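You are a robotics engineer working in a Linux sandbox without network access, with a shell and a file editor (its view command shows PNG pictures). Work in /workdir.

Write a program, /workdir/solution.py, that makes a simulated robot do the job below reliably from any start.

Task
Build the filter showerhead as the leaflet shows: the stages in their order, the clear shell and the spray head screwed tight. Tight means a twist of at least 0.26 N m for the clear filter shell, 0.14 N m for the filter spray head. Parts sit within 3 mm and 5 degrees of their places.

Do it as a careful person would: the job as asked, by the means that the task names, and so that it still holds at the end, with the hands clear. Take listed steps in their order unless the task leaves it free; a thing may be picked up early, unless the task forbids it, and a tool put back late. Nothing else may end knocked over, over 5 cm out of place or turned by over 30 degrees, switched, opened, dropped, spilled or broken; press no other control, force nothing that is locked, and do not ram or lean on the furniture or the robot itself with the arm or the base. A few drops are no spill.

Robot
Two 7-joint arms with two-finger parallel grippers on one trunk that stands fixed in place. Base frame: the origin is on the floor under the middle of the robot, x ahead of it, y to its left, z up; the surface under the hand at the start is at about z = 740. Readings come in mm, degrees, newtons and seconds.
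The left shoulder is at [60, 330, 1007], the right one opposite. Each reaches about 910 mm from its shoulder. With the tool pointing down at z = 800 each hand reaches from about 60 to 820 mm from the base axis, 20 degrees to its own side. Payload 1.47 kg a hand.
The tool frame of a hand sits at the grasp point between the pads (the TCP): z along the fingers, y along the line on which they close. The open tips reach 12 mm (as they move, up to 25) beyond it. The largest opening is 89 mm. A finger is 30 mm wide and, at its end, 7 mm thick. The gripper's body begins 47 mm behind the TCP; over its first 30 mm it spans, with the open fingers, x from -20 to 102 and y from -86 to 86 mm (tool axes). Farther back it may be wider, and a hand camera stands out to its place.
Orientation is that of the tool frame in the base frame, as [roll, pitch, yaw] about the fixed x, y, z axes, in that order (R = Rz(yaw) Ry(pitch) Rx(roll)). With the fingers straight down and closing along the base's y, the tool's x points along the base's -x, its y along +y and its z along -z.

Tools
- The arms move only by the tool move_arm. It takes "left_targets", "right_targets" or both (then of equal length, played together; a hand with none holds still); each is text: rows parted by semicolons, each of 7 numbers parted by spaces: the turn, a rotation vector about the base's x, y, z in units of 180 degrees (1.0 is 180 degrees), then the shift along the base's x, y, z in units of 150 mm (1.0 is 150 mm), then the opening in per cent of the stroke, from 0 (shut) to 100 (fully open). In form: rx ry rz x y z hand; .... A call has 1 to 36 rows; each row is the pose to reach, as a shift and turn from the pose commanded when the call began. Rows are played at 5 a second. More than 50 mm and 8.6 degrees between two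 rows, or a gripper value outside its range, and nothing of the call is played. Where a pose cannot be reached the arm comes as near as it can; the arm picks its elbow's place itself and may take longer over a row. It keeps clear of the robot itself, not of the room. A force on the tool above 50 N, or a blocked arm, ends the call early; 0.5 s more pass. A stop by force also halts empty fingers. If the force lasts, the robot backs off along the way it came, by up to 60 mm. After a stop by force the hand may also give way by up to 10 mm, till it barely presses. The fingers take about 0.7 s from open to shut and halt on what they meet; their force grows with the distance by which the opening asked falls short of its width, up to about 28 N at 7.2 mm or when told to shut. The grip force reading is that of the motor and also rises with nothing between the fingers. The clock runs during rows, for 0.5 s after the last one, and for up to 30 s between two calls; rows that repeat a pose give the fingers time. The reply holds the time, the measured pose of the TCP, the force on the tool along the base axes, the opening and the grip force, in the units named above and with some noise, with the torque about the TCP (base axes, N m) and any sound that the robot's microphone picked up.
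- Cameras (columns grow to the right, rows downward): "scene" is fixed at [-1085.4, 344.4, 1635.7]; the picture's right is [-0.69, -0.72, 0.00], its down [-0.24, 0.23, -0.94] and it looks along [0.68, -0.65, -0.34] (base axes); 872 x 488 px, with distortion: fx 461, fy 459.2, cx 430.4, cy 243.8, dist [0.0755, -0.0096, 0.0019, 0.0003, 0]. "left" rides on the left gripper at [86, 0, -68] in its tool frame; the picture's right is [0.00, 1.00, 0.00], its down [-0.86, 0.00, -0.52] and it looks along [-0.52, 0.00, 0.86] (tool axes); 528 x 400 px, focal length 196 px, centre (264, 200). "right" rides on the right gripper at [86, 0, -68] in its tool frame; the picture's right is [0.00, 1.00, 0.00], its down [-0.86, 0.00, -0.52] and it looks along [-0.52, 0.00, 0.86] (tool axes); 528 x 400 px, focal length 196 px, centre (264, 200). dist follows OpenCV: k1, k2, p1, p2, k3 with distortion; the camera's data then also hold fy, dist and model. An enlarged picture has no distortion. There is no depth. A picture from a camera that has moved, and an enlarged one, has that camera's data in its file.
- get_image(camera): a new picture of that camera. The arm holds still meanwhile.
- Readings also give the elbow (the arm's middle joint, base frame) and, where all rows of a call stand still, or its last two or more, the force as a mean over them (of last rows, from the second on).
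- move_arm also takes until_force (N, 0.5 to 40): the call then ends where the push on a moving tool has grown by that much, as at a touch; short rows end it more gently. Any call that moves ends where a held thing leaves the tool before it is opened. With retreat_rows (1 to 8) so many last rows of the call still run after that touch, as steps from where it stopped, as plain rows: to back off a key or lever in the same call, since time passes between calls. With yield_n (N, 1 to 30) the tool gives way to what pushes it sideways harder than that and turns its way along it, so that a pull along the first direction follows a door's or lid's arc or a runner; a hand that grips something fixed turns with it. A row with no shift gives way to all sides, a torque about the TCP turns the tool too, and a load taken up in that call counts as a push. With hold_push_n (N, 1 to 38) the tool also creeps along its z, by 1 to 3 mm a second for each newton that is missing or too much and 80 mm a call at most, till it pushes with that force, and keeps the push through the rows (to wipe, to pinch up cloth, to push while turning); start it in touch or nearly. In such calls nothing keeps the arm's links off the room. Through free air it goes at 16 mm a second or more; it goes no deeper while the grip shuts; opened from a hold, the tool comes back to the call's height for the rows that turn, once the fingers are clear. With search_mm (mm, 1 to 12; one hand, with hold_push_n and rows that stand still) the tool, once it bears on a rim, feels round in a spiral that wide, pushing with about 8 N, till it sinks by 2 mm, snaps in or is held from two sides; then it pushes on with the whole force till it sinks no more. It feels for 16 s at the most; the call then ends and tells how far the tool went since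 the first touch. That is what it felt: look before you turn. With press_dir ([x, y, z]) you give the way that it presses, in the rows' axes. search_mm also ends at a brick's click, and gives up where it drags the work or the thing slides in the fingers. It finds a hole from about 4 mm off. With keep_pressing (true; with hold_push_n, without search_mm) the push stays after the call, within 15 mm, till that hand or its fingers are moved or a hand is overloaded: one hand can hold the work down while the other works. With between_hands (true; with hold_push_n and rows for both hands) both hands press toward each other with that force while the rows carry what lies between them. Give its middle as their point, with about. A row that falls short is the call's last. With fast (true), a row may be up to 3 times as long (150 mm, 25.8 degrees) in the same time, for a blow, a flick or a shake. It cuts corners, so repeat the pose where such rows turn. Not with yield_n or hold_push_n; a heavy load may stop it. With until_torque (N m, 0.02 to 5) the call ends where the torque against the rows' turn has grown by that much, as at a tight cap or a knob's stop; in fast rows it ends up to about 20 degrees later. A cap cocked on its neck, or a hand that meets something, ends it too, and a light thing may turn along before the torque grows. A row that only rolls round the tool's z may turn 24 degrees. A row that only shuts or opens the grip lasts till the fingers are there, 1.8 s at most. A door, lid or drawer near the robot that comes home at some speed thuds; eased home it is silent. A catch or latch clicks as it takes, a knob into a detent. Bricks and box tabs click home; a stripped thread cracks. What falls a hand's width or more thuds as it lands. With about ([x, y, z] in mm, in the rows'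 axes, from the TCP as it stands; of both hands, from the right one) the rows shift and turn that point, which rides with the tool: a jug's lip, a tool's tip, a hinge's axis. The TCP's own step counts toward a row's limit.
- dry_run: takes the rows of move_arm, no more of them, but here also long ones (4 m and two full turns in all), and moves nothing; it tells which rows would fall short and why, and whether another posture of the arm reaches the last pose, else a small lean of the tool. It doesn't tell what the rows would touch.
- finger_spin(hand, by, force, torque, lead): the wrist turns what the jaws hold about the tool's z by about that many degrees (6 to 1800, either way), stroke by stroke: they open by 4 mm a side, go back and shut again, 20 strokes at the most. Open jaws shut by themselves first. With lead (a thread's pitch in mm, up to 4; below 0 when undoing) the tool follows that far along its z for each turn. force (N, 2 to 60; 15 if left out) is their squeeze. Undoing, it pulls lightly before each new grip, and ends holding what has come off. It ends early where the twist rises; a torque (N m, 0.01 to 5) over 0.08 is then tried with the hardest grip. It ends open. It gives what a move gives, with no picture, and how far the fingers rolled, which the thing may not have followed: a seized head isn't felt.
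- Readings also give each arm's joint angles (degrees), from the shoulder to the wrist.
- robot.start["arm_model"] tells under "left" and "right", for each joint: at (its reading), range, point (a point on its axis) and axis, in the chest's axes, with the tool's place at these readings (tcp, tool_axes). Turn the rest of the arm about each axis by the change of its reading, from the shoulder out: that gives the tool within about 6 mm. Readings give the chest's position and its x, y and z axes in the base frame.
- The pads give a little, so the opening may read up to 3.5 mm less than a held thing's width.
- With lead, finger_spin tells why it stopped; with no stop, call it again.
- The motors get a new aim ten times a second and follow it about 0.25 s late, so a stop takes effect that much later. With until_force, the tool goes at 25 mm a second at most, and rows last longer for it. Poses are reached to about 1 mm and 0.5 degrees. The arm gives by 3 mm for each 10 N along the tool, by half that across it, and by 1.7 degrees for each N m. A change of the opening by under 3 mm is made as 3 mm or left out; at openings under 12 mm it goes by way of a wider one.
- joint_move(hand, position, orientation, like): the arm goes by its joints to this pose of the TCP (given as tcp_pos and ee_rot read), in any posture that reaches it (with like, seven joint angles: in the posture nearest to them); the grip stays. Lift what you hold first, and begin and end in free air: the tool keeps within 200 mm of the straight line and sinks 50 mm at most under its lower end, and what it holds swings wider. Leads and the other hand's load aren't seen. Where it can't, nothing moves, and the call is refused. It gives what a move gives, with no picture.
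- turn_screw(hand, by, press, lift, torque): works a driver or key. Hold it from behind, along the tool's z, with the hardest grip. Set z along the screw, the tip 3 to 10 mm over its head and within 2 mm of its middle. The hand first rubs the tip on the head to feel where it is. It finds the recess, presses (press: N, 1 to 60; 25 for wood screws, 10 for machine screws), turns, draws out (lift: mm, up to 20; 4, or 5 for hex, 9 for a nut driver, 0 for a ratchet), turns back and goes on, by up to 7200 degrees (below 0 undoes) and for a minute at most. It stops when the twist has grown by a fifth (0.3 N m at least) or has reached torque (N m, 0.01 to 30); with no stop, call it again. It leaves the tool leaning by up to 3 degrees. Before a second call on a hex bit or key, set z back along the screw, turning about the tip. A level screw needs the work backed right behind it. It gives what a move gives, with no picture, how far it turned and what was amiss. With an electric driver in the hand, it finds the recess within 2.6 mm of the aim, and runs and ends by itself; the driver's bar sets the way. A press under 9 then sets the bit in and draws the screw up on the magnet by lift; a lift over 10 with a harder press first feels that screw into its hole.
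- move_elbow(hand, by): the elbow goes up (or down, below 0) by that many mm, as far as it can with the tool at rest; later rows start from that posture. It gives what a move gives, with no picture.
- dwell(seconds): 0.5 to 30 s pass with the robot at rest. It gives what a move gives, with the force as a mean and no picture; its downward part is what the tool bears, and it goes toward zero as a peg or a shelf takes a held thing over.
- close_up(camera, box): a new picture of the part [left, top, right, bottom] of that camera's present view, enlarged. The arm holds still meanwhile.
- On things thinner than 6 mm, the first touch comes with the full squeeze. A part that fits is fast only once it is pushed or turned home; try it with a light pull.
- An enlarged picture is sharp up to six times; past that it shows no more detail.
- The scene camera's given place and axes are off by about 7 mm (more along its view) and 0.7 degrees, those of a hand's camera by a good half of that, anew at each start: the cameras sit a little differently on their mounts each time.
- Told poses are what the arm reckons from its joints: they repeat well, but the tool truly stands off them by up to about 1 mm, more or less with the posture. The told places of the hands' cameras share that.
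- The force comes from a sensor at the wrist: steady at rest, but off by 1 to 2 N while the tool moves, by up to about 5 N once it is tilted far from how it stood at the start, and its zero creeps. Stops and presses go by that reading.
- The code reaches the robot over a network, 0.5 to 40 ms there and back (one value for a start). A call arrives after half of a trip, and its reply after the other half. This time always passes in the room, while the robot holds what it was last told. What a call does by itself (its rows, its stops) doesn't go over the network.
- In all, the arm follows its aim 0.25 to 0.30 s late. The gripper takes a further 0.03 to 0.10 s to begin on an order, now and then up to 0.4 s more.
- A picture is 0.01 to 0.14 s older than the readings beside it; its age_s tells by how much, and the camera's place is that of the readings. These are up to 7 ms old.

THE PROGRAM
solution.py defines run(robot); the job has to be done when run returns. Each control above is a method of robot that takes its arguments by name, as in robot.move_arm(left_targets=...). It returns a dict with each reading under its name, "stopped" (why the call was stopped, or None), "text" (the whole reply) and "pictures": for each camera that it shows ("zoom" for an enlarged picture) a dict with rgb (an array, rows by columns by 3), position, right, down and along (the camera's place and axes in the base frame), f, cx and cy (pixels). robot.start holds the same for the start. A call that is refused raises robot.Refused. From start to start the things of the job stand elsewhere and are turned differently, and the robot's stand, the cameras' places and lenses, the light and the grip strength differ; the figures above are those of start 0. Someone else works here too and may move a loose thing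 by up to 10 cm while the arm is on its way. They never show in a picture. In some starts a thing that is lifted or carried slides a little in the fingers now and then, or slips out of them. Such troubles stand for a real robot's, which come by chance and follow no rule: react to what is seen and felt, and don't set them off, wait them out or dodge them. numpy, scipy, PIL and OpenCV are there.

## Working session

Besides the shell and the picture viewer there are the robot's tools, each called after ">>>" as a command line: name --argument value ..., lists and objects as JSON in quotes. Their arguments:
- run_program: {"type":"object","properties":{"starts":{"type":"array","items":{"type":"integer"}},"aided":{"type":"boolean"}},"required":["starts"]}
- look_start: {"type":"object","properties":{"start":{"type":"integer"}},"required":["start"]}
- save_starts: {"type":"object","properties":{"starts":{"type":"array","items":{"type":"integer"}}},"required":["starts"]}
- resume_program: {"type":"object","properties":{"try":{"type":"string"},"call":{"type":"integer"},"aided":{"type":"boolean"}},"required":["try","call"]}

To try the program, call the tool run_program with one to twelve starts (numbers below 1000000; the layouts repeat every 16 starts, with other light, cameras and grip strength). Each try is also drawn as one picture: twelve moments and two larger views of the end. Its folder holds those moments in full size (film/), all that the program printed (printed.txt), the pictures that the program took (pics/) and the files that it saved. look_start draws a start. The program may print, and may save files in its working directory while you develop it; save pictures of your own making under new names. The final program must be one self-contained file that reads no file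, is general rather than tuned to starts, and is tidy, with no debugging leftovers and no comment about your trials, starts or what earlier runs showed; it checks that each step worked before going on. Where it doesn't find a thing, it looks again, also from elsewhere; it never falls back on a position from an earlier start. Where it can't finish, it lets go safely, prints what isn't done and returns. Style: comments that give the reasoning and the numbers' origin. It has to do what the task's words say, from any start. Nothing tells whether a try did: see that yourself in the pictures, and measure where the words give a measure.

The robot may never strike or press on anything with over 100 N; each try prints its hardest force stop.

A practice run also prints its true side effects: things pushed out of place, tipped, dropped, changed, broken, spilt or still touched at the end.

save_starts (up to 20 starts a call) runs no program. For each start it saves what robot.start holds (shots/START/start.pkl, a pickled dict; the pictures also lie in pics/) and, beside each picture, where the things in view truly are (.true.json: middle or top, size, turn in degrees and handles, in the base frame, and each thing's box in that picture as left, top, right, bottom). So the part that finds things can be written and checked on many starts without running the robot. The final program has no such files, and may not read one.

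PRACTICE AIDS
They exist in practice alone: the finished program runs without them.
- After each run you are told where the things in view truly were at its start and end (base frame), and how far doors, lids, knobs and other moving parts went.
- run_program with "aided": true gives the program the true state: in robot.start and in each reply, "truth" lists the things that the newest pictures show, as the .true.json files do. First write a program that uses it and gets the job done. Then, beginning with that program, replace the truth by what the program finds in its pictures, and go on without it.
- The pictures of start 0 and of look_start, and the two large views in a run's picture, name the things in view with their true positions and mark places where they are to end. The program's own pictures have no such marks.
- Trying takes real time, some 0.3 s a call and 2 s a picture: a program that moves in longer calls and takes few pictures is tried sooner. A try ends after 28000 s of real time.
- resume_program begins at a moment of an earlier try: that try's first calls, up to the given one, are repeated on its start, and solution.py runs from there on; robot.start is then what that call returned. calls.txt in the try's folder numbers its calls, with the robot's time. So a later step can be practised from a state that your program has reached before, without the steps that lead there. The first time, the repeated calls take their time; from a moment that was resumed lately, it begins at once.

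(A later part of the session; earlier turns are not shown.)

```bash
cd /workdir/dev; cat src/30_arm.py src/35_parts.py
```

```text
# ----------------------------------------------------------------- the robot

STROKE = 88.8
# A hand's camera in its tool frame; the axes are right, down and along.
CAMERA = Frame([86.5, 0.5, -67.0], np.array([[0, 1, 0], [-0.8565, 0, -0.5162], [-0.5162, 0, 0.8565]]).T)
FRONT_BOXES = 7  # so many of hand_boxes lie in front of the camera
SHOULDER, REST = (60, 330), (330, 430)  # of the left arm; a resting hand stands in front of its shoulder


def tip(opening):
    """How far the fingertips reach beyond the TCP: they swing on links of 55 mm,
    from 12 mm when open to 25 mm at most."""
    return np.sqrt(55 ** 2 - (opening / 2 - 8.9) ** 2) - 30


def hand_boxes(opening):
    """The hand as boxes (lowest and highest corner) in the tool frame."""
    y, z = opening / 2, tip(opening)
    finger = [((-16, y, z - 42), (16, y + 7, z)),  # pad
              ((-8, y + 7, z - 42), (8, y + 13, z - 8)),  # its backing
              ((-15, y + 2, z - 66), (15, y + 24, z - 42))]  # knuckle
    finger += [((a[0], -b[1], a[2]), (b[0], -a[1], b[2])) for a, b in finger]
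    return np.array(finger + [((-21, -54, -80), (21, 54, -47)),  # palm
                              ((-8, -y - 44, -95), (8, y + 44, -47)),  # outer links
                              ((-61, -59, -150), (41, 59, -76)),  # body
                              ((67, -25, -108), (108, 25, -56)),  # camera
                              ((30, -12, -138), (93, 12, -88)),  # its strut
                              ((-55, -55, -210), (55, 55, -150)),  # flange
                              ((-75, -75, -340), (75, 75, -210))], float)  # wrist


@functools.lru_cache(maxsize=None)
def hand_cloud(opening):
    """Points on the hand's surface in the tool frame: 3 mm apart on the fingers, 7 mm elsewhere."""
    faces = []
    for low, high in hand_boxes(opening):
        ticks = [np.linspace(a, b, int((b - a) / (3 if high[2] > 0 else 7)) + 2) for a, b in zip(low, high)]
        points = np.stack(np.meshgrid(*ticks), -1).reshape(-1, 3)
        faces.append(points[((points == low) | (points == high)).any(1)])
    return np.concatenate(faces)


def behind_hand(hand, opening, eye, points):
    """Which points the hand hides from its own camera at eye."""
    eye, rays = hand.local(eye), (points - eye) @ hand.axes + 1e-9
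    hidden = np.zeros(points.shape[:-1], bool)
    for box in hand_boxes(opening)[:FRONT_BOXES]:
        low, high = (box[0] - eye) / rays, (box[1] - eye) / rays
        enter, leave = np.minimum(low, high).max(-1), np.maximum(low, high).min(-1)
        hidden |= (enter < leave) & (enter < 1) & (leave > 0)
    return hidden


def viewpoint(point, axes, distance, right=0.0, down=0.0):
    """The hand with these axes whose camera sees the point at this distance,
    so many degrees right of and under the picture's middle."""
    ray = unit(np.r_[np.tan(np.radians([right, down])), 1])
    return Frame(point - axes @ CAMERA.world(ray * distance), axes)


class Arm:
    """One arm with its gripper and camera."""

    def __init__(self, robot, side):
        self.robot, self.side, self.sign = robot, side, 1 if side == "left" else -1
        self.model = {name: np.array(value) for name, value in robot.start["arm_model"][side].items()}
        self.chest = np.array(robot.start["chest position"])
        self.lens = robot.start["pictures"][side]
        self.mount_error = np.zeros(6)
        self.offset = np.zeros(3)  # of this arm's told places from the frame that both arms share
        self.gap = STROKE  # the opening asked for
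        self.part = self.hold = None  # what the hand holds, and its pose in the tool frame
        self.brown = None  # the board's tint in this arm's camera
        self.missed = []  # poses that it didn't reach in the present step
        self.read(robot.start)

    def read(self, reply):
        position, self.force, self.torque, self.joints = (
            np.array(reply[f"{self.side}_{name}"], float) for name in ("tcp_pos", "wrist_force", "wrist_torque", "joint angles"))
        self.opening = float(reply[self.side + "_opening"])
        self.hand = Frame(position - self.offset,
                          Rotation.from_euler("xyz", reply[self.side + "_ee_rot"], degrees=True).as_matrix())
        self.stopped = reply.get("stopped")
        trace(self, reply)  #DEV

    # -- kinematics

    def forward(self, joints):
        """The hand at these joint angles, and each joint's point and axis."""
        rotation, shift, points, axes = np.eye(3), self.chest, [], []
        turns = turn(self.model["axis"] * (joints - self.model["at"])[:, None])
        for point, axis, own in zip(self.model["point"], self.model["axis"], turns):
            points.append(rotation @ point + shift)
            axes.append(rotation @ axis)
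            rotation, shift = rotation @ own, points[-1] - rotation @ own @ point
        hand = Frame(rotation @ self.model["tcp"] + shift, rotation @ self.model["tool_axes"].T)
        return hand, np.array(points), np.array(axes)

    def winding(self, hand):
        """The hand's heading, counted toward the arm's own side from -30 to 330 degrees:
        that is the last joint's range, so a hand must never turn through -30."""
        return (self.sign * (bearing(hand.axes[:, 1]) - 90) + 30) % 360 - 30

    def posture(self, hand):
        """Joint angles with the elbow up that put the hand there; None where it is out of reach."""
        azimuth = -self.sign * bearing(hand.world(-UP * 250) - self.chest - self.model["point"][0])
        joints = np.array([azimuth, 0, 0, 115, 0, 65, azimuth - 180 + self.winding(hand)])
        freedom = np.array([1, 1, 0.3, 1, 1, 1, 1])
        for _ in range(20):
            now, points, pivots = self.forward(joints)
            error = np.r_[(hand.origin - now.origin) / 5, turn_of(hand.axes @ now.axes.T)]  # 5 mm count as a degree
            if norm(error) < 0.2:
                return joints
            slopes = np.r_[np.radians(np.cross(pivots, now.origin - points)).T / 5, pivots.T] * freedom
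            change = freedom * (slopes.T @ np.linalg.solve(slopes @ slopes.T + 0.002 * np.eye(6), error))
            joints = joints + change * min(1, 25 / abs(change).max())
        return None

    def allows(self, hand):
        """Whether the pose is within the last joint's range, keeps the wrist away from
        the other, resting arm, and isn't like one that the arm has just failed to reach."""
        mirrored = hand.world(-UP * 210)[:2] * [1, -self.sign]
        return (-15 <= self.winding(hand) <= 305 and norm(mirrored - SHOULDER) > 270 and norm(mirrored - REST) > 220
                and all(norm(turn_of(hand.axes @ other.axes.T)) > 10 or norm(hand.origin - other.origin) > 200
                        for other in self.missed))

    def strain(self, *hands):
        """By how many degrees these poses bring the arm too near to a joint's end, a straight elbow
        or a straight wrist (where it flips over); infinite from 18 on."""
        worst = 0.0
        for hand in hands:
            joints = self.posture(hand) if self.allows(hand) else None
            if joints is None:
                return np.inf
            spare = np.minimum(joints - self.model["range"][:, 0], self.model["range"][:, 1] - joints)
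            wrist = joints[5] * np.sin(np.radians(max(abs(joints[4]), 90)))  # its least bend as the hand comes upright
            worst = max(worst, *([28, 28, 28, 24, 28, 28, 33] - spare), 48 - joints[3], 30 - wrist)
            if worst > 18:
                return np.inf
        return worst

    def way(self, start, goal, step=40.0):
        """Poses along the straight way, the hand turning the way that its wrist allows.
        A slanting hand comes upright for the turn, or the wrist might pass through straight."""
        twist = self.sign * (self.winding(goal) - self.winding(start))
        if min(slant(start), slant(goal)) > 20 and abs(twist) > 20:
            middle = Frame((start.origin + goal.origin) / 2, tool(self.sign * self.winding(start) + twist / 2))
            return self.way(start, middle, step) + self.way(middle, goal, step)
        tip_over, by = turn_of(turn(-UP * twist) @ goal.axes @ start.axes.T), goal.origin - start.origin
        count = int(np.ceil(max(norm(by) / step, norm(UP * twist + tip_over) / 7, 1)))
        return [Frame(start.origin + by * s, turn(UP * twist * s) @ turn(tip_over * s) @ start.axes)
                for s in np.arange(1, count + 1) / count]

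    def cloud(self):
        """Points on the hand, at its present opening and the one asked for, and on what it holds."""
        other = self.part.shape.cloud(self.hold) if self.part else hand_cloud(round(self.gap))
        return np.r_[hand_cloud(round(self.opening)), other]

    # -- motion

    def call(self, control, **arguments):
        try:
            self.read(control(**arguments))
        except self.robot.Refused as refusal:
            raise Failure(f"the robot refused a move ({refusal})") from refusal

    def play(self, rows, **options):
        """rows: (turn, shift) from the commanded pose. Tells whether the options ended the call."""
        opening = min(100, self.gap / STROKE * 100)
        text = "; ".join(" ".join(f"{v:.5f}" for v in (*np.divide(rotation, 180), *np.divide(shift, 150), opening))
                         for rotation, shift in rows)
        self.call(self.robot.move_arm, **{self.side + "_targets": text}, **options)
        if self.stopped and np.any(rows) and not options:
            raise Failure("the arm was stopped on its way: " + self.stopped)
        return bool(self.stopped)

    def shift(self, by, step=40.0, rest=0, **options):
        """A straight move from the commanded pose, step mm a row, then rest rows standing still."""
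        count = int(np.clip(np.ceil(norm(by) / step), 1, 36 - rest))
        shares = [(k + 1) / count for k in range(count)] + [1] * rest
        return self.play([(0 * UP, by * share) for share in shares], **options)

    def roll(self, by, step, lead=0.0, **options):
        """Turns an upright hand clockwise, step degrees a row, sinking by lead mm a turn."""
        turns = np.linspace(0, by, int(abs(by) / step) + 2)[1:]
        return self.play([(-UP * t, -UP * lead * t / 360) for t in turns], fast=True, **options)

    def follow(self, way):
        """Through free air along these poses. Tells whether the hand got to the last."""
        for first in range(0, len(way), 20):  # 20 rows stay under the half turn that a rotation vector can tell
            leg = way[first:first + 20]
            self.play([(turn_of(hand.axes @ self.hand.axes.T), hand.origin - self.hand.origin) for hand in leg + leg[-1:]])
            if norm(leg[-1].origin - self.hand.origin) > 6 or norm(turn_of(leg[-1].axes @ self.hand.axes.T)) > 1.5:
                return False
        return bool(way)

    def settle(self, goal, within=0.4):
        """Moves exactly. A joint sticks till it is about 0.1 degrees off its aim, which leaves the
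        tool up to a millimetre off; so the aim is nudged about until the reading is right."""
        if norm(goal.origin - self.hand.origin) > 3 or norm(turn_of(goal.axes @ self.hand.axes.T)) > 3:
            self.follow(self.way(self.hand, goal, 20))
        for attempt in range(6):
            off, twist = goal.origin - self.hand.origin, turn_of(goal.axes @ self.hand.axes.T)
            if max(norm(off), norm(twist)) > 8:
                raise Failure("the arm doesn't reach its aim")
            twist = twist * (norm(twist) > 0.4)
            if norm(off * [1, 1, 0.4]) < within + 0.04 * attempt and not twist.any():
                break
            nudge = off * (0.5 if norm(off) < 1.5 else 1)
            self.play([(twist, nudge + UP * lift) for lift in (3, 1.5, 0, 0)])

    def lower(self, height, force, step=5.0):
        """Straight down to this height of the TCP, or till something bears the hand; after a
        mere graze it goes on. Returns how far short it ended."""
        before = np.inf
        while height + 0.5 < self.hand.origin[2] < before - 1:
            before = self.hand.origin[2]
            if not self.shift(UP * (height - before), step, rest=1, until_force=force):
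                break
        short = self.hand.origin[2] - height
        if short > 2 and not self.stopped:  # the arm has given way and still presses
            self.shift(UP * short, until_force=40)
        return short

    def grip(self, gap):
        self.gap = gap
        self.shift(0 * UP, rest=1)

    def swing_to(self, goal):
        """Goes to a pose by the joints, into the elbow-up posture whatever the present one is."""
        self.call(self.robot.joint_move, hand=self.side, position=(goal.origin + self.offset).tolist(),
                  orientation=Rotation.from_matrix(goal.axes).as_euler("xyz", degrees=True).tolist(),
                  like=self.posture(goal).tolist())

    # -- the camera

    def look(self, point=None, radius=0.0):
        """A picture; given a point, an enlarged one of the ball with this radius round it."""
        if point is None:
            return View(self.robot.get_image(camera=self.side)["pictures"][self.side], self)
        q = CAMERA.local(self.hand.local(point)) - self.mount_error[:3]
        size = np.array(self.lens["rgb"].shape[1::-1])
        middle = np.array([self.lens["cx"], self.lens["cy"]]) + self.lens["f"] * q[:2] / q[2]
        share = np.clip(2 * radius * self.lens["f"] * norm(q) / q[2] ** 2 / size[1], 1 / 6, 1)
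        corner = np.clip(middle - size * share / 2, 0, size * (1 - share))
        box = np.round(np.r_[corner, corner + size * share]).astype(int).tolist()
        return View(self.robot.close_up(camera=self.side, box=box)["pictures"]["zoom"], self)

    def look_at(self, shape, pose, spare=14.0):
        return self.look(pose.at(shape.height / 2), max(shape.radius, shape.height / 2) + spare)


# ----------------------------------------------------------------- the parts

def hold(lean, point, height):
    """A way to hold a part, as its pose in the tool frame: it is upright while the hand leans so,
    and its axis passes through the point at this height over its foot."""
    axis = UP @ tool(0, lean)
    return Pose(np.array(point) - axis * height, axis)


def by_tips(width, lowest, leans):
    """Holds in which the pads reach down to this height over the part's foot. The more the
    hand leans, the nearer to the pads' low corner the part sits, so that they still overlap it."""
    return [hold(lean, (x, 0, tip(width)), lowest + (16 - abs(x)) * np.sin(np.radians(abs(lean))))
            for lean, x in zip(leans, np.clip(np.array(leans) / 2.2, -15, 15))]


def by_wall(depth, lean):
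    """Holds of the soft seal, which would fold in a grip across it. The pads' corners pinch its wall
    (26.8 mm from its axis) and reach depth below its middle; a whole edge would pull it straight."""
    t = np.radians(-lean)
    return [hold(lean, (depth / np.sin(t) / 2 - 16, side, tip(4) - depth / np.cos(t) / 2), 2) for side in (26.8, -26.8)]


class Part:
    """A part of the kit.
    width: what the opening reads while it is held.
    seat: the height of its foot over the base's foot, once it is in its place.
    fall: how far above its seat it may be let go, where the hand can't reach deeper and the tube guides it.
    hue, brightness: its colour (see HUES), and the range of tint()'s third number less the board's.
    speckle: the range of its pattern's strength (see looks_like).
    coloured: the piece of it that has this colour.
    tilts: the angles from upright at which its axis can rest, from the one it is laid out with to the most awkward.
    waist: the height at which it is held for moving it from one of these to another."""
    fall, hue, brightness, speckle, tilts, thread, waist = 0, "grey", (-0.3, 9), (0, 9), (0,), None, None

    def __init__(self, name, shape, width, holds, **traits):
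        self.name, self.shape, self.coloured, self.width, self.holds = name, shape, shape, width, holds
        vars(self).update(traits)

    def moving_holds(self):
        """Its usual holds, and holds from every direction: by the pads' middle, or near a corner where the ground is close."""
        points = [(x, 0, tip(self.width) - depth) for x, depth in ((0, 10), (-11, 4), (11, 4))] if self.waist else []
        return self.holds + [hold(lean, point, self.waist) for point in points for lean in range(-165, 180, 15)]

    def mirrors(self, axis):
        """Whether it lies so that mostly its chrome shows."""
        return self.coloured is not self.shape and axis[2] < 0.8


# lead: mm a turn. length: mm from the first touch to the seat. tight: the twist that the task asks for.
Thread = collections.namedtuple("Thread", "lead length tight")
LEANS = (0, -15, 15, -30, 30)
STAGES = {"cotton": dict(speckle=(0, 0.18)), "copper": dict(hue="orange", brightness=(-9, 9)),
          "carbon": dict(brightness=(-9, 0.15)), "mineral": dict(hue="blue", brightness=(-9, 9))}


def kit(stages):
    """The parts in the leaflet's order, given that of the four stages."""
    def screen(name, seat):
        holds = by_tips(44.7, -2.5, LEANS) + by_tips(44.7, 0, LEANS)  # the latter are for a screen that is off its peg
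        return Part(name, SCREEN, 44.7, holds, seat=seat, fall=14, speckle=(0.18, 9))

    seal_holds = by_wall(5.5, -48) + by_wall(5.5, -35) + by_wall(2.2, -48)  # the last are for a seal that is off its rails
    shell_holds = [hold(lean, 0 * UP, 80) for lean in LEANS] + [
        hold(lean, 0 * UP, 60 if lean < 0 else 76) for lean in (-80, -70, 80, -60, 70, 60)]
    return [
        Part("base", BASE, 12, [hold(lean, 0 * UP, 90) for lean in LEANS], seat=0, speckle=(0, 0.08), coloured=BASE_BOSS,
             tilts=(0, 52, 104.5), waist=75),
        Part("seal", SEAL, 4, seal_holds, seat=30, fall=20, hue="red", brightness=(-9, 9)),
        screen("lower screen", 44),
        *(Part(name + " stage", STAGE, 44.9, by_tips(44.9, 3, LEANS), seat=48 + 14 * k, fall=14, tilts=(0, 90), waist=7,
               **STAGES[name]) for k, name in enumerate(stages)),
        screen("upper screen", 104),
        Part("shell", SHELL, 54, shell_holds, seat=34, speckle=(0, 0.08), tilts=(91, 0), waist=55,
             thread=Thread(3.0, 9, 0.26)),
        Part("restrictor", RESTRICTOR, 13.4, by_tips(13.4, 10, LEANS + (-45, 45)), seat=138, hue="green", brightness=(-9, 9)),
        Part("spray head", HEAD, 57.6, [hold(lean, UP * 6, 58) for lean in LEANS], seat=136, speckle=(0.07, 0.3),
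             coloured=HEAD_FACE, tilts=(0, 75, 180), waist=57, thread=Thread(1.8, 7, 0.14))]
```

```bash
cd /workdir/dev; cat src/40_table.py src/50_plan.py
```

```text
# ----------------------------------------------------------------- the table

# The board's frame lies in the middle of its top. Its blocks, as middle, half sizes and top:
# the board itself, the socket's block, the seal's two rails and three pegs.
BLOCKS = np.array([(0, 0, 160, 265, 0), (25, 0, 36, 36, 16), (-85, 109, 31, 2.5, 7), (-85, 141, 31, 2.5, 7),
                   (-85, 215, 10, 10, 8), (-85, -215, 10, 10, 8), (100, 125, 10, 10, 8)])
TABLE_TOP = -8.0
STRAY = 250  # mm beyond the board up to which parts are sought; the arms reach no farther
SOCKET = np.array([25, 0, 16.0])  # the middle of its rim
BORDER = *rectangle(0, AHEAD, LEFT, 156.2, 261.2), 1, 0.7  # the inner edge of the board's white border

# The leaflet is an A3 sheet that leans back by 28 degrees; its frame lies in the middle of its lower edge.
SHEET_UP = turn(LEFT * 28) @ UP
SHEET = *rectangle(SHEET_UP * 148.5, LEFT, SHEET_UP, -210, -148.5), 2, 0.4  # negative sizes: the light side is inside
STAGE_PANELS = ((-82, 228), (-162, 228), (158, 144), (79, 144))  # the new part in steps 4 to 7: leftward, upward

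# The first two numbers of tint(), less those of the brown board, as measured on the parts.
HUES = {"brown": (0, 0), "grey": (-0.18, 0.17), "red": (0.45, 0), "orange": (0.25, -0.76), "blue": (-0.52, 0.42),
        "green": (-0.65, -0.3)}


class Table:
    """What is known of the things on the table."""

    def __init__(self, board):
        self.board = board
        self.leaflet = None
        self.loose = {}  # part: pose
        self.built = []  # the parts that are in their places
        self.fast = []  # the parts that have been pressed or screwed home

    def supposing(self, built, moved):
        """The table as it would be with these parts built, and with others moved (to None: taken away)."""
        other = copy.copy(self)
        other.built = built
        other.loose = {part: pose for part, pose in {**self.loose, **moved}.items() if pose and part not in built}
        return other

    def seat(self, part):
        return Pose(self.board.world(SOCKET * [1, 1, 0] + UP * part.seat))

    def top(self):
        """The height of the highest point of what is built, or of the empty socket's rim."""
        return self.board.origin[2] + max([SOCKET[2]] + [part.seat + part.shape.height for part in self.built])

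    def things(self, *without):
        placed = {**self.loose, **{part: self.seat(part) for part in self.built}}
        return [(part, pose) for part, pose in placed.items() if part not in without]

    def ground(self, points):
        """The height of the table, or of the board and its blocks, under each point."""
        over = (abs(self.board.local(points)[..., None, :2] - BLOCKS[:, :2]) <= BLOCKS[:, 2:4]).all(-1)
        return self.board.origin[2] + np.where(over, BLOCKS[:, 4], TABLE_TOP).max(-1)

    def set_down(self, shape, pose):
        """The pose, raised or lowered till the part just touches the ground."""
        points = shape.cloud(pose)
        return pose.shifted(UP * (self.ground(points) - points[:, 2]).max())

    def free_spots(self, part):
        """On each half of the board, the spot farthest from the other things, the blocks and the work."""
        spots = grid(195, 5, AHEAD * 0.45)
        blocks = norm(np.maximum(abs(spots[:, None, :2] - BLOCKS[1:, :2]) - BLOCKS[1:, 2:4], 0)).min(1)
        others = [norm((self.board.world(spots) - pose.at(other.shape.height / 2))[:, :2]) for other, pose in self.things(part)]
        room = np.min([2.2 * blocks, 0.6 * norm(spots - SOCKET), *others], 0)  # the higher a thing, the more room it asks
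        return [self.board.world(spots[(room * (side * spots[:, 1] > 0)).argmax()]) for side in (1, -1)]

    def resting(self, shape, pose):
        """How a part may rest about here: level on any ground within 6 mm, or, where it
        overhangs a step, tipped any way that brings its middle lower than it was on the step."""
        middle = shape.height / 2
        heights = {round(self.set_down(shape, pose.shifted(by)).foot[2], 1) for by in grid(6, 6)}
        tipped = [self.set_down(shape, pose.turned(level(way) * tilt, pose.at(middle)).shifted(level(way - 90) * 4))
                  for way in range(0, 360, 30) for tilt in (8, 16, 24)]
        return ([pose.shifted(UP * (height - pose.foot[2])) for height in heights],
                [p for p in tipped if p.at(middle)[2] < max(heights) + pose.axis[2] * middle - 0.5])

    def unhidden(self, view, *without):
        """A test of which points aren't behind one of the known things."""
        def test(points):
            seen = np.ones(len(points), bool)
            for part, pose in self.things(*without):
                if norm(np.cross(pose.at(part.shape.height / 2) - view.eye, unit(points - view.eye))).min() < 70:
                    seen &= ~part.shape.hides(pose, points, view.eye)
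            return seen
        return test

    def examine(self, part, view, rough):
        """The exact pose of a loose part, from a close picture and a rough pose."""
        shape, keep = part.shape, self.unhidden(view, part)
        lying = abs(rough.axis[2]) < 0.7
        if lying:
            yaws = [rough.turned(UP * (way + by), rough.at(shape.height / 2)) for way in (0, 180) for by in range(-12, 13, 3)]
            rough = (search(shape, view, yaws, grid(16, 2), 1.5, keep) + [rough])[0]
        else:
            rough = rough.turned(swing(rough.axis, UP * np.sign(rough.axis[2])), rough.at(shape.height / 2))
        flat, tipped = (search(shape, view, poses, grid(9, 1.1), keep=keep)[:2] for poses in self.resting(shape, rough))
        fits = ([fit(shape, view, pose, (3, 3, 0.5), 2 if lying else 0.1, keep) for pose in flat]
                + [fit(shape, view, pose, (3, 3, 1), 3, keep) for pose in tipped])
        # A free tilt always fits a little better, so it has to fit clearly better.
        return max(fits, key=lambda pose: pose.quality + 0.06 * (pose in fits[:len(flat)]), default=Pose(rough.foot))

    def looks_like(self, part, view, pose, brown):
        """Whether a close picture shows the part's colour at this pose, and its pattern: only the dark
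        holes tell a steel screen from the cotton stage. For chrome, the outline has to do."""
        inside = cv2.erode(view.silhouette(part.coloured, pose), disc(1 / view.grain(pose.foot))) > 0
        if part.mirrors(pose.axis) or not inside.any():
            return part.mirrors(pose.axis)
        brightness = tint(view.rgb)[..., 2]
        dark, light = np.percentile((brightness - cv2.GaussianBlur(brightness, (0, 0), 1 / view.grain(pose.foot)))[inside], [20, 80])
        log('     like', self.likeness(part, view, brown)[inside].mean().round(2), 'speckle', (light - dark).round(3))  #DEV
        return self.likeness(part, view, brown)[inside].mean() > 0.6 and part.speckle[0] <= light - dark < part.speckle[1]

    def drift(self, view, before):
        """How far from its noted place a close picture shows what is built; None if it doesn't show.
        before: more parts that may be in front of it, with their poses."""
        stack, seat = Stack(self.built), self.seat(self.built[0])
        keep = self.supposing(self.built, before).unhidden(view, *self.built)
        pose = fit(stack, view, clearest([seat] + search(stack, view, [seat], grid(6, 0.75), keep=keep)), (2, 2, 0.4), 0.3, keep)
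        middle = self.built[-1].seat / 2 + 44  # about the middle of its widest parts, where the fit is best
        log('LOCATE', pose.at(middle) - seat.at(middle), pose, versus(self.built[0], pose))  #DEV
        return pose.at(middle) - seat.at(middle) if pose.quality > 0.8 * SURE else None

    def on_stack(self, part, views, brown):
        """The pose in which the last picture shows the part on what is built; None if it doesn't."""
        seat, shape = self.seat(part), part.shape
        if shape is SEAL:  # the flange under it has nearly the same outline, and the seal may sit steeply cocked
            sights = [(view, self.likeness(part, view, brown), self.drift(view, {part: seat})) for view in views]
            pose = trace_seal([sight for sight in sights if sight[2] is not None], seat)
            log('STACK', part.name, pose.foot - seat.foot, pose, versus(part, pose))  #DEV
            return pose if pose.quality > SURE else None
        view, keep = views[-1], self.unhidden(views[-1])
        poses = [seat.shifted(UP * z) for z in np.arange(0, self.top() - seat.foot[2] + 2)]
        poses = search(shape, view, poses, grid(1, 1), keep=keep)[:3]
        pose = clearest([seat] + [fit(shape, view, pose, (0.3, 0.3, 3), 1.5, keep) for pose in poses])
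        inside = view.silhouette(part.coloured, pose, keep) > 0
        # Through the shell the stages show.
        coloured = shape is SHELL or self.likeness(part, view, brown)[inside].sum() > 0.4 * inside.sum()
        log('STACK', part.name, pose.foot - seat.foot, pose, versus(part, pose), coloured)  #DEV
        return pose if coloured and pose.quality > SURE and pose.foot[2] > seat.foot[2] - 2.5 else None

    def brown(self, view):
        """The board's tint in a picture of the table."""
        points = self.board.world(grid(250, 12, AHEAD * 0.6))
        return np.median(tint(view.colours(points))[view.shows(points)], 0)

    def likeness(self, part, view, brown):
        """1 in the pixels that have the part's colour, else 0."""
        tints = tint(cv2.GaussianBlur(view.rgb, (0, 0), 0.7)) - brown
        nearest = norm(tints[..., None, :2] - np.array(list(HUES.values()))).argmin(-1)
        lit = (part.brightness[0] < tints[..., 2]) & (tints[..., 2] < part.brightness[1])
        return ((nearest == list(HUES).index(part.hue)) & lit).astype(np.float32)

    def appearance(self, part, axis, view):
        """The shape by which the part shows in a picture of the table, and 1 in the pixels that may belong to it."""
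        if not part.mirrors(axis):
            return part.coloured, self.likeness(part, view, self.brown(view))
        # Chrome has no colour of its own, but unlike shadows and edges its gleams vary in every direction.
        size = 3 + int(4 / self.grain(view))
        gleams = cv2.cornerMinEigenVal(tint(cv2.GaussianBlur(view.rgb, (0, 0), 0.7))[..., 2], size)
        gleams = gleams > max(0.025 ** 2, 6 * np.percentile(gleams, 40))  # well over the sensor's grain
        return part.shape, cv2.morphologyEx(np.float32(gleams), cv2.MORPH_CLOSE, disc(size))

    def grain(self, view):
        return view.grain(view.on_level(view.middle, self.board.origin[2]))

    def still_there(self, part, view):
        """Whether a picture of the table shows the part where it was last seen."""
        pose, grain = self.loose[part], self.grain(view)
        shape, like = self.appearance(part, pose.axis, view)
        merit, by = match(like, view.silhouette(shape, pose), 2 + 5 / grain, 8)
        if merit: log('   still', part.name, round(merit, 2), round(norm(by) * grain, 1))  #DEV
        return merit > 0.3 and norm(by) * grain < 4

    def spot(self, part, view, tilt):
        """Rough poses, with the axis at this tilt, in which the part would account for a patch in a picture of the table."""
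        axes, middle, grain = attitudes(tilt, 10), part.shape.height / 2, self.grain(view)
        shape, like = self.appearance(part, axes[0], view)
        # Where other things are known to show, a colour says little either way.
        if self.leaflet:
            cv2.fillConvexPoly(like, cv2.convexHull(view.project(self.leaflet.world(SHEET[0])).astype(np.int32)), 0.4)
        for other, pose in self.things(part):
            like[view.silhouette(other.shape, pose) > 0] *= 0.3
        size = part.shape.radius / grain
        patches = cv2.GaussianBlur(like, (0, 0), 0.75 * size) - cv2.GaussianBlur(like, (0, 0), 1.5 * size)
        rows, columns = np.nonzero((patches == cv2.dilate(patches, disc(size))) & (patches > 0.015))
        seeds = [seed for seed in np.c_[columns, rows][np.argsort(-patches[rows, columns])]
                 if (abs(self.board.local(view.on_level(seed, self.board.origin[2]))[:2]) < BLOCKS[0, 2:4] + STRAY).all()]
        found = []
        for seed in seeds[:8]:
            matches = []
            for axis in axes:
                pose = self.set_down(part.shape, Pose(view.on_level(seed, self.board.origin[2]) - axis * middle, axis))
                patch = shape.cloud(pose).mean(0)
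                pose = pose.shifted(view.on_level(seed, patch[2]) - patch)
                merit, by = match(like, view.silhouette(shape, pose), 2 + 5 / grain, int(size) + 2)
                place = view.on_level(view.project(pose.at(middle)) + by, pose.at(middle)[2])
                matches.append(Pose(place - axis * middle, axis, merit))
            found.append(clearest(matches))
        return [pose for pose in found if pose.quality > 0.3 and view.shows(pose.at(middle))]


def read_leaflet(view, leaflet):
    """The stages' names in the order of the leaflet's steps 4 to 7. Each of these panels
    shows the new stage in full colour, with bare paper on both sides of it."""
    printed = {"cotton": (0, 0, -0.3), "copper": (0.4, -0.57, -0.8), "carbon": (0, 0, -1.3), "mineral": (-0.5, 0.35, -0.7)}
    seen = []
    for u, v in STAGE_PANELS:
        patch = LEFT * u + SHEET_UP * v + grid(6, 0.5, LEFT * 2, SHEET_UP)
        stage, paper = (np.median(tint(view.colours(leaflet.world(points))), 0)
                        for points in (patch, np.r_[patch + LEFT * 32, patch - LEFT * 32]))
        seen.append(stage - paper)
    log('   panels', *seen)  #DEV
    return min(itertools.permutations(printed),
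               key=lambda names: sum(norm(colour - printed[name]) for colour, name in zip(seen, names)))


def match(like, silhouette, band, reach):
    """How much more like there is inside the silhouette than in a band round it, at the best
    shift within reach, and that shift. All in pixels."""
    if not silhouette.any():
        return 0.0, np.zeros(2)
    around = cv2.dilate(silhouette, disc(band)) - cv2.dilate(silhouette, disc(1))
    x, y, width, height = cv2.boundingRect(around | silhouette)
    weights = (silhouette / silhouette.sum() - around / around.sum())[y:y + height, x:x + width]
    window = np.pad(like, reach, "edge")[y:y + height + 2 * reach, x:x + width + 2 * reach]
    _, merit, _, place = cv2.minMaxLoc(cv2.matchTemplate(window, weights.astype(np.float32), cv2.TM_CCORR))
    return merit, np.array(place) - reach


# ------------------------------------------------------------------ planning

class Relief:
    """The height of whatever stands on the table, in cells of a millimetre. Hands come straight
    down onto their work, so a pose is free if the hand lies above the relief."""
    SIZE = 1200
    MARGINS = {2: 80, 4: 45, 8: 15, 15: 0}  # mm kept from other things: the cost of keeping no more

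    def __init__(self, table, close=()):
        """close: the parts that the hand works on. It may come as near to them as to the board."""
        self.corner = table.board.origin[:2] - self.SIZE / 2
        near = np.full((self.SIZE, self.SIZE), table.board.origin[2] + TABLE_TOP, np.float32)
        for x, y, half_x, half_y, top in BLOCKS:
            corners = table.board.world([x, y, top] + np.sign(level(np.arange(45, 360, 90))) * [half_x, half_y, 0])
            cv2.fillConvexPoly(near, np.column_stack(self.cells(corners)[::-1]), corners[0, 2])
        near, others = near - 1.5, np.zeros_like(near)  # fingertips may brush the ground
        clouds = [(near if part in close else others, part.shape.cloud(pose, 1.5) + UP) for part, pose in table.things()]
        if table.leaflet:
            clouds.append((others, table.leaflet.world(SHEET_UP * 148.5 + grid(215, 2, LEFT, SHEET_UP * 0.72) - AHEAD * 15)))
        for heights, points in clouds:
            np.maximum.at(heights, self.cells(points), points[:, 2])
        near, self.layers = cv2.dilate(near, disc(1)), {}
        for margin in self.MARGINS:
            more = margin - max(self.layers, default=0)
            others = cv2.dilate(others, disc(more)) + more
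            self.layers[margin] = np.maximum(near, others)

    def cells(self, points):
        return tuple(np.clip(points[:, :2] - self.corner + 0.5, 0, self.SIZE - 1).astype(np.int32).T)

    def headroom(self, points, margin):
        """How far the points may sink and still keep this margin."""
        return (points[:, 2] - self.layers[margin][self.cells(points)]).min()

    def crowding(self, points):
        """A cost for how near the points are to other things; infinite where they touch."""
        kept = itertools.takewhile(lambda margin: self.headroom(points, margin) > -0.01, self.MARGINS)
        return min((self.MARGINS[margin] for margin in kept), default=np.inf)


Plan = collections.namedtuple("Plan", "cost arm hold hand gap", defaults=[np.inf] + [None] * 4)
SPINS = np.arange(0, 360, 15)
RELEASE = 8  # mm by which the fingers open to let go
CRAMPED = 150  # from this cost on, a plan has only a few millimetres or degrees to spare


def cheapest(plans, surcharge=lambda plan: 0):
    """The surcharge is slow to reckon, so it is added only to the plans that can still win."""
    best = Plan()
    for plan in sorted(plans, key=lambda plan: plan.cost):
        if plan.cost < best.cost:
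            best = min(best, plan._replace(cost=plan.cost + surcharge(plan)), key=lambda plan: plan.cost)
    return best


def hands(hold, pose, spins=SPINS):
    """The hands in which a part that is held so has this pose, one for each spin about its axis."""
    for spin in spins:
        axes = basis(pose.axis) @ turn(UP * spin) @ basis(hold.axis, LEFT).T
        if axes[2, 2] < 0.05:  # never from below
            yield Frame(pose.foot - axes @ hold.foot, axes)


def aligned(hand, hold, pose):
    """The hand, turned as little as can be and shifted so that the part that it holds has this pose."""
    axes = turn(swing(hand.axes @ hold.axis, pose.axis)) @ hand.axes
    return Frame(pose.foot - axes @ hold.foot, axes)


def awkwardness(arm, hand):
    """A cost for working there: least with the fingers down, on the arm's own side."""
    return 0.8 * slant(hand) + 0.03 * abs(arm.winding(hand) - 90) + 0.03 * (400 - arm.sign * hand.origin[1])


def strained(plans, lift):
    """The cheapest plan, counting the arm's strain at its hand and lift mm higher."""
    return cheapest(plans, lambda plan: 2 * plan.arm.strain(plan.hand, plan.hand.shifted(UP * lift)))


def plan_placing(arm, part, hold, target, relief, fall, spins=SPINS):
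    """The best hand for letting go of the part at the target, or up to fall mm above it where there is no room."""
    cloud, plans = np.r_[hand_cloud(round(part.width)), hand_cloud(round(part.width + RELEASE))], []
    for hand in hands(hold, target, spins):
        points = hand.world(cloud)
        above = max(0, -relief.headroom(points, 2))
        if above <= fall:
            cost = above + relief.crowding(points + UP * above) + awkwardness(arm, hand)
            plans.append(Plan(cost, arm, hold, hand.shifted(UP * above)))
    return strained(plans, 35 - min(relief.headroom(target.foot[None], 2), 0))  # the part comes down over the tube


def plan_grip(arm, part, hold, pose, relief):
    """The best hand and opening for taking the part in this hold."""
    shut, plans = hand_cloud(round(part.width + 5)), []  # the fingers reach deeper as they close
    for hand in hands(hold, pose):
        cost, gap = min((relief.crowding(hand.world(np.r_[hand_cloud(round(gap)), shut])) + extra, gap)
                        for gap, extra in ((part.width + 18, 0), (part.width + 9, 20)))
        plans.append(Plan(cost + awkwardness(arm, hand), arm, hold, hand, gap))
    return strained(plans, HOVER)


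def plan_grips(table, arms, part, holds, step):
    """The best grip of each arm on a loose part in each hold; a hold costs step more than the one before it."""
    relief = Relief(table, [part])
    grips = [(plan_grip(arm, part, hold, table.loose[part], relief), rank) for rank, hold in enumerate(holds) for arm in arms]
    return [grip._replace(cost=grip.cost + step * rank) for grip, rank in grips]


def plan_transfer(table, arms, part):
    """The best grip on a loose part among those in which it can also be put in its place."""
    relief = Relief(table, table.built)
    return cheapest(plan_grips(table, arms, part, part.holds, 2),
                    lambda grip: plan_placing(grip.arm, part, grip.hold, table.seat(part), relief, part.fall).cost)


def plan_pressing(table, arms, part, pose):
    """A plan with two hands whose fingertips bear on the seated part. On a ring the palm has to pass the tube,
    28 mm off the axis, so each hand bears on one half of it only, with the pads' corners."""
    aside, gap = (28, 2 * np.sqrt((part.shape.radius - 3) ** 2 - (28 - 16) ** 2)) if part.shape.profile[0, 0] else (0, 3)
    relief, points = Relief(table, table.built), hand_cloud(round(gap + RELEASE)) + AHEAD * 2  # it may brush the tube
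    around, plans = list(hands(hold(0, (-aside, 0, tip(gap)), part.shape.height), table.seat(part))), []
    for arm, change in zip(arms, (0, 30)):  # the arm that has just looked knows the place best
        costs = [strained([Plan(relief.crowding(hand.world(points)) + awkwardness(arm, hand) + change, arm, hand=hand)], HOVER).cost
                 for hand in around]
        # Best are the highest side first, then the opposite one, 12 spins on.
        plans += [Plan(costs[i] + costs[i - apart] + 20 * abs(apart - 12) + 150 * pose.axis @ around[i].axes[:, 0],
                       arm, None, [around[i], around[i - apart]], gap) for i in range(len(around)) for apart in range(9, 16)]
    if not cheapest(plans).arm:
        raise Failure("there is no room to press it home")
    return cheapest(plans)


def plan_move(table, arms, part, before):
    """For a part that can't go straight onto the parts before it: a grip, and a pose in which to lay it down so
    that it can, or at least rests in a less awkward attitude. None if there is no such move."""
    grips = plan_grips(table, arms, part, part.moving_holds(), 0.4)
    relief = Relief(table.supposing(table.built, {part: None}))
    present = np.argmin(abs(np.array(part.tilts) - angle(table.loose[part].axis, UP)))
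    for tilt in part.tilts[:present + 1]:
        moves = []
        for spot, axis in itertools.product(table.free_spots(part), attitudes(tilt, 45)):
            target = table.set_down(part.shape, Pose(spot - axis * part.shape.height / 2, axis))
            moves.append((cheapest(grips, lambda grip: plan_placing(grip.arm, part, grip.hold, target, relief, 0).cost), target))
        # Along the base's y, a lying part can be taken again from either end.
        for grip, target in sorted(moves, key=lambda move: move[0].cost + 40 * abs(move[1].axis[0])):
            if grip.cost < np.inf and (tilt != part.tilts[present]
                                       or plan_transfer(table.supposing(before, {part: target}), arms, part).cost < CRAMPED):
                return grip, target
    return None
```

```bash
cd /workdir/dev; cat src/55_bench.py
```

```text
# ------------------------------------------------------- moving and looking

HOVER = 70  # mm over a grip at which the fingertips clear every part
# Lookouts over each half of the board: the camera's shift ahead and outward, and the radius in view.
LOOKOUTS = ((0, 250, 250), (-100, 190, 300), (40, 340, 450), (-60, 280, 450))
# Winding, lean, distance and the target's place in the picture; the last ones stand in for those that fail.
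CALIBRATION_VIEWS = ((90, -30, 400, 0, 0), (20, 0, 260, 0, 0), (90, 10, 270, 0, -35), (135, -20, 280, 35, 0),
                     (135, -20, 280, -35, 0), (180, -10, 400, 0, -20), (250, 0, 260, 0, 0), (170, -25, 260, 0, 0),
                     (210, 15, 270, 0, -30), (290, 10, 280, 0, -10), (140, -35, 330, 0, 0), (45, -15, 300, 0, 0),
                     (0, 10, 290, 0, -20), (110, -35, 270, 0, 10))


class Bench:
    """Both arms, and what they know of the table. One arm works at a time."""

    def __init__(self, robot):
        self.arms = Arm(robot, "left"), Arm(robot, "right")
        self.table, self.parts = None, []

    # -- moving

    def route(self, arm, goal):
        """Straight up, across and straight down to the goal, as low as leaves 15 mm to spare.
        Empty where the arm can't reach that high."""
        relief, points, way = Relief(self.table), arm.cloud(), [arm.hand] + arm.way(arm.hand, goal)
        steps = [[start] + arm.way(start, end, 10) for start, end in zip(way, way[1:])]
        needed = [max(max(-relief.headroom(hand.world(points), 15), 15 - relief.headroom(hand.world(points), 2))
                      for hand in step) for step in steps]
        for first, last in sorted(itertools.product(range(0, 200, 10), repeat=2), key=sum):
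            lifts = np.linspace(first, last, len(way))
            across = [hand.shifted(UP * lift) for hand, lift in zip(way, lifts)]
            if (np.minimum(lifts[1:], lifts[:-1]) >= needed).all() and arm.strain(*across[:0:-2]) < np.inf:
                # A repeated pose keeps the lagging arm from cutting the corner.
                return (arm.way(arm.hand, across[0], 15) + across[not first:]
                        + (across[-1:] * 2 + arm.way(across[-1], goal, 15) if last else []))
        return []

    def travel(self, arm, goal):
        if arm.joints[5] < 0 or not arm.follow(self.route(arm, goal)):
            # A flipped wrist or a drifted elbow is set right well away from the work, and the way begun from there.
            rest = self.rest(arm)
            arm.shift(UP * np.clip(rest.origin[2] - arm.hand.origin[2], 0, 200))
            if not arm.follow(arm.way(arm.hand, rest)):
                arm.shift(rest.origin - arm.hand.origin)
            arm.swing_to(rest)
            if not arm.follow(self.route(arm, goal)):
                arm.missed.append(goal)
                raise Failure("the arm doesn't reach its aim")

    def rest(self, arm):
        return Frame([REST[0], arm.sign * REST[1], self.table.board.origin[2] + 320], tool(arm.sign * 60))

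    def park(self, arm):
        rest = self.rest(arm)
        if norm(arm.hand.origin - rest.origin) > 20:
            self.travel(arm, rest)
            if abs(arm.posture(rest) - arm.joints).max() > 30:  # rows let the elbow drift
                arm.swing_to(rest)

    def by_turn(self):
        """The arm that is at work, then the other."""
        return sorted(self.arms, key=lambda arm: arm is not self.arm)

    def use(self, arm):
        self.arm = arm
        self.park(self.by_turn()[1])
        return arm

    def vantage(self, points, candidates):
        """Goes to the first of these hands that is free and whose camera has the points in sight.
        Tells whether there was one."""
        arm, relief = self.arm, Relief(self.table)
        for hand in candidates:
            eye, q = hand.world(CAMERA.origin), CAMERA.local(hand.local(points))
            seen = (abs(q[:, :2]) < 0.9 * q[:, 2:]).all(1) & ~behind_hand(hand, arm.opening, eye, points)
            for part, pose in [*self.table.loose.items()] + ([(arm.part, hand.world(arm.hold))] if arm.part else []):
                seen &= ~part.shape.hides(pose, points, eye)
            if seen.mean() > 0.9 and relief.headroom(hand.world(arm.cloud()), 15) > 0 and arm.strain(hand) < np.inf:
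                if self.route(arm, hand):
                    self.travel(arm, hand)
                    return True
        return False

    # -- getting to know the place

    def prepare(self):
        self.find_board()
        self.parts = kit(self.read_steps())
        sockets = [self.calibrate(self.use(arm)) for arm in self.arms]
        shared, board = np.mean(sockets, 0), self.table.board
        for arm, socket in zip(self.arms, sockets):
            arm.offset, arm.hand = socket - shared, arm.hand.shifted(shared - socket)
        self.table.board = board.shifted(shared - board.world(SOCKET))

    def lookout(self, arm, middle, ahead, outward):
        """The camera looks straight down from 440 mm over the board, higher than the leaflet stands."""
        axes = tool(arm.sign * 90, -28)
        eye = np.minimum(middle, [520, np.inf, np.inf]) + [ahead, arm.sign * outward, 440]
        return Frame(eye - axes @ CAMERA.origin, axes)

    def find_board(self):
        """Anywhere on the table (z = 740) that both arms reach."""
        guess = Frame([480, 0, 740 - TABLE_TOP], np.eye(3))
        for ahead, outward, _ in LOOKOUTS:
            for arm in self.arms:
                arm.swing_to(self.lookout(arm, guess.origin, ahead, outward))
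            views = [arm.look() for arm in self.arms]
            board = find_frame(views, BORDER, guess, 240, 15, (10,))
            if board:
                self.table = Table(board)
                return
        raise Failure("the work board isn't in sight")

    def read_steps(self):
        """Finds the leaflet behind the board and reads the order of the stages from it."""
        board = self.table.board
        middle = board.world(np.array([300, 0, 125]))
        for arm in sorted(self.arms, key=lambda arm: -arm.sign * middle[1]):
            self.travel(self.use(arm), viewpoint(middle, tool(0, 25), 480, 0, -12))
            view = arm.look(middle, 240)
            self.table.leaflet = find_frame([view], SHEET, board.shifted([220, 0, TABLE_TOP]), 140, 25, (10, 3.3, 1.1))
            if self.table.leaflet:
                return read_leaflet(view, self.table.leaflet)
        raise Failure("the leaflet isn't in sight")

    def calibrate(self, arm):
        """Finds how the camera sits on its mount, from views of the socket (or of the base, should
        that stand in it already) from all sides. Returns where this arm reckons the socket to be."""
        guess, yaw = self.table.board.world(SOCKET), bearing(self.table.board.axes[:, 0])
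        seen = []
        for winding, lean, *place in CALIBRATION_VIEWS:
            if len(seen) < 8 and self.vantage(guess[None], [viewpoint(guess, tool(arm.sign * winding, lean), *place)]):
                view = arm.look(guess + UP * 10, 55)
                socket = find_socket(view, guess, yaw, 20)
                if socket is None:
                    for pose in search(BASE, view, [Pose(guess - UP * (SOCKET[2] + z)) for z in (-10, -5, 0, 5, 10)], grid(20, 1))[:1]:
                        pose = fit(BASE, view, pose, (10, 10, 10), 0.5)
                        log('   base in socket?', pose)  #DEV
                        if pose.quality > 0.6:
                            socket, self.table.built = pose.at(SOCKET[2]), self.parts[:1]
                if socket is not None:
                    seen.append((view, (socket - view.eye) @ view.axes))
        if len(seen) < 5:
            raise Failure("the board's socket isn't in sight")

        def errors(unknowns):
            rows = [unknowns[:3] / 5, unknowns[3:6] / 0.5]  # the mount's stated errors, in mm and degrees
            for view, point in seen:
                view.remount(unknowns[:6])
                error = (unknowns[6:] - view.eye) @ view.axes - point
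                # A view tells the direction to 0.25 mm, the distance about seven times worse.
                rows.append((error - 0.85 * unit(point) * (error @ unit(point))) / 0.25)
            return np.concatenate(rows)

        solution = least_squares(errors, np.r_[np.zeros(6), guess], loss="soft_l1").x
        log('CAL', arm.side, len(seen), solution, norm(errors(solution)[6:].reshape(-1, 3)) / 4)  #DEV
        arm.mount_error = solution[:6]
        return solution[6:]

    # -- finding things

    def survey(self, wanted):
        """Looks where the board and the loose parts are by now, from more lookouts while a wanted part is missing."""
        table = self.table
        for ahead, outward, radius in LOOKOUTS:
            for arm in self.by_turn():
                self.travel(arm, self.lookout(arm, table.board.origin, ahead, outward))
            views = {arm: arm.look(table.board.world(LEFT * arm.sign * 170), radius) for arm in self.arms}
            table.board = (find_frame(views.values(), BORDER, table.board, 12, 2, (3, 1))
                           or find_frame(views.values(), BORDER, table.board, 120, 20, (10, 3, 1)) or table.board)
            for arm, view in views.items():
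                arm.brown = table.brown(view)
            table.loose = {part: pose for part, pose in table.loose.items()
                           if any(table.still_there(part, view) for view in views.values())}
            # The pale parts are told apart best in this order: the most marked pattern first, cotton last.
            parts = sorted(self.parts, key=lambda part: [HEAD, SCREEN, SHELL, BASE, part.shape].index(part.shape))
            for toppled, part in itertools.product((False, True), parts):
                if part not in (*table.built, *table.loose, self.arm.part):
                    self.identify(part, views, part.tilts[1:] if toppled else part.tilts[:1])
            if all(part in table.loose for part in wanted):
                return

    def identify(self, part, views, tilts):
        """Takes a close look at the patches that might be the part, and notes the best."""
        table, best_patch, best_fit = self.table, 0, 0.9 * SURE
        patches = [(rough, arm) for arm, view in views.items() for tilt in tilts for rough in table.spot(part, view, tilt)]
        for rough, arm in sorted(patches, key=lambda patch: -patch[0].quality)[:6]:
            if rough.quality < best_patch - 0.15:
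                break
            view = arm.look(rough.at(part.shape.height / 2), 70)
            pose = table.examine(part, view, rough)
            log('   candidate', part.name, rough, '->', pose, versus(part, pose))  #DEV
            if pose.quality > best_fit and table.looks_like(part, view, pose, arm.brown):
                table.loose[part], best_patch, best_fit = pose, rough.quality, pose.quality

    def inspect(self, part):
        """The exact pose of a loose part that the hand is over."""
        arm, table = self.arm, self.table
        view = arm.look_at(part.shape, table.loose[part])
        pose = table.examine(part, view, table.loose[part])
        log('INSPECT', part.name, table.loose[part], '->', pose, versus(part, pose))  #DEV
        if pose.quality < SURE:
            del table.loose[part]
            raise Failure(f"the {part.name} isn't where it was")
        table.loose[part] = pose
        return pose, view

    def locate_stack(self, over):
        """Looks exactly where the next part has to go: from as near to this hand as the view is free,
        because the arm's small errors change with its posture."""
        arm, table = self.arm, self.table
        socket, seat = table.board.world(SOCKET), table.seat(self.parts[0])
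        radius, heights = (25, np.linspace(30, table.top() - seat.foot[2], 5)) if table.built else (18, SOCKET[2:])
        points = np.concatenate([seat.at(height) + level(np.arange(0, 360, 30)) * radius for height in heights])
        middle = points.mean(0)
        for winding in (0, 60, -60):
            near = [] if winding else [over.shifted(by) for by in sorted(grid(160, 20), key=norm)]
            upright = [viewpoint(middle, tool(arm.sign * (arm.winding(over) + winding + by), lean), 280, right, down)
                       for by in (0, 40, -40) for lean in (-25, 0) for right, down in ((0, -25), (0, -34), (35, 0), (-35, 0))]
            if not self.vantage(points, near + upright):
                continue
            view = arm.look(middle, 12 + norm(points - middle).max())
            if table.built:
                drift = table.drift(view, {arm.part: arm.hand.world(arm.hold)})
            else:
                found = find_socket(view, socket, bearing(table.board.axes[:, 0]), 6)
                drift = None if found is None else found - socket
                log('LOCATE socket', socket, found)  #DEV
            if drift is not None:
                table.board = table.board.shifted(drift * [1, 1, 0])
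                return
        raise Failure("the work isn't where it was")

    def check_hold(self):
        """Looks how the part sits in the fingers: it may have slid along the pads or pivoted between them."""
        arm, shape = self.arm, self.arm.part.shape
        expected, (x, y, z) = arm.hand.world(arm.hold), arm.hand.axes.T
        view = arm.look_at(shape, expected, 18)
        pivot = expected.at(np.clip((arm.hand.origin - expected.foot) @ expected.axis, 0, shape.height))
        slid = search(shape, view, [expected.turned(y * by, pivot) for by in range(-21, 22, 3)], grid(10, 1, x, z))
        fits = [fit(shape, view, expected, (1, 1, 1), 1.5)] + [fit(shape, view, pose, (3, 3, 3), 3) for pose in slid[:4]]
        # One view hardly tells a tilt from a shift along the line of sight, so the smaller change is preferred.
        pose = max(fits, key=lambda pose: pose.quality + 0.08 * (pose is fits[0]) - 0.01 * angle(pose.axis, expected.axis))
        log('HOLD', arm.part.name, expected, '->', pose, versus(arm.part, pose), '|', *fits)  #DEV
        if pose.quality < 0.8 * SURE:
            raise Failure(f"the {arm.part.name} doesn't sit in the fingers as it should")
        arm.hold = arm.hand.local(pose)
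        return view

    def seen_on_stack(self, part):
        """How the part sits on what is built, seen from low down where heights show well; None if it isn't there."""
        arm, table, seat = self.arm, self.table, self.table.seat(part)
        highest = table.top() - seat.foot[2] + 2
        middle, rim = seat.at(part.shape.height / 2), level(np.arange(0, 360, 20)) * part.shape.radius
        first, views = arm.winding(arm.hand), []
        for winding in first + np.array([0, 180, 90, 270]):
            if self.vantage(middle + rim, (viewpoint(middle, tool(arm.sign * (winding + by), lean), 240)
                                           for lean in (15, 0) for by in (0, -25, 25))):
                views.append(arm.look(middle + UP * highest / 3, part.shape.radius + 14 + (highest + part.shape.height) / 3))
                pose = table.on_stack(part, views, arm.brown)
                if pose or len(views) == 3:
                    return pose
        return None
```

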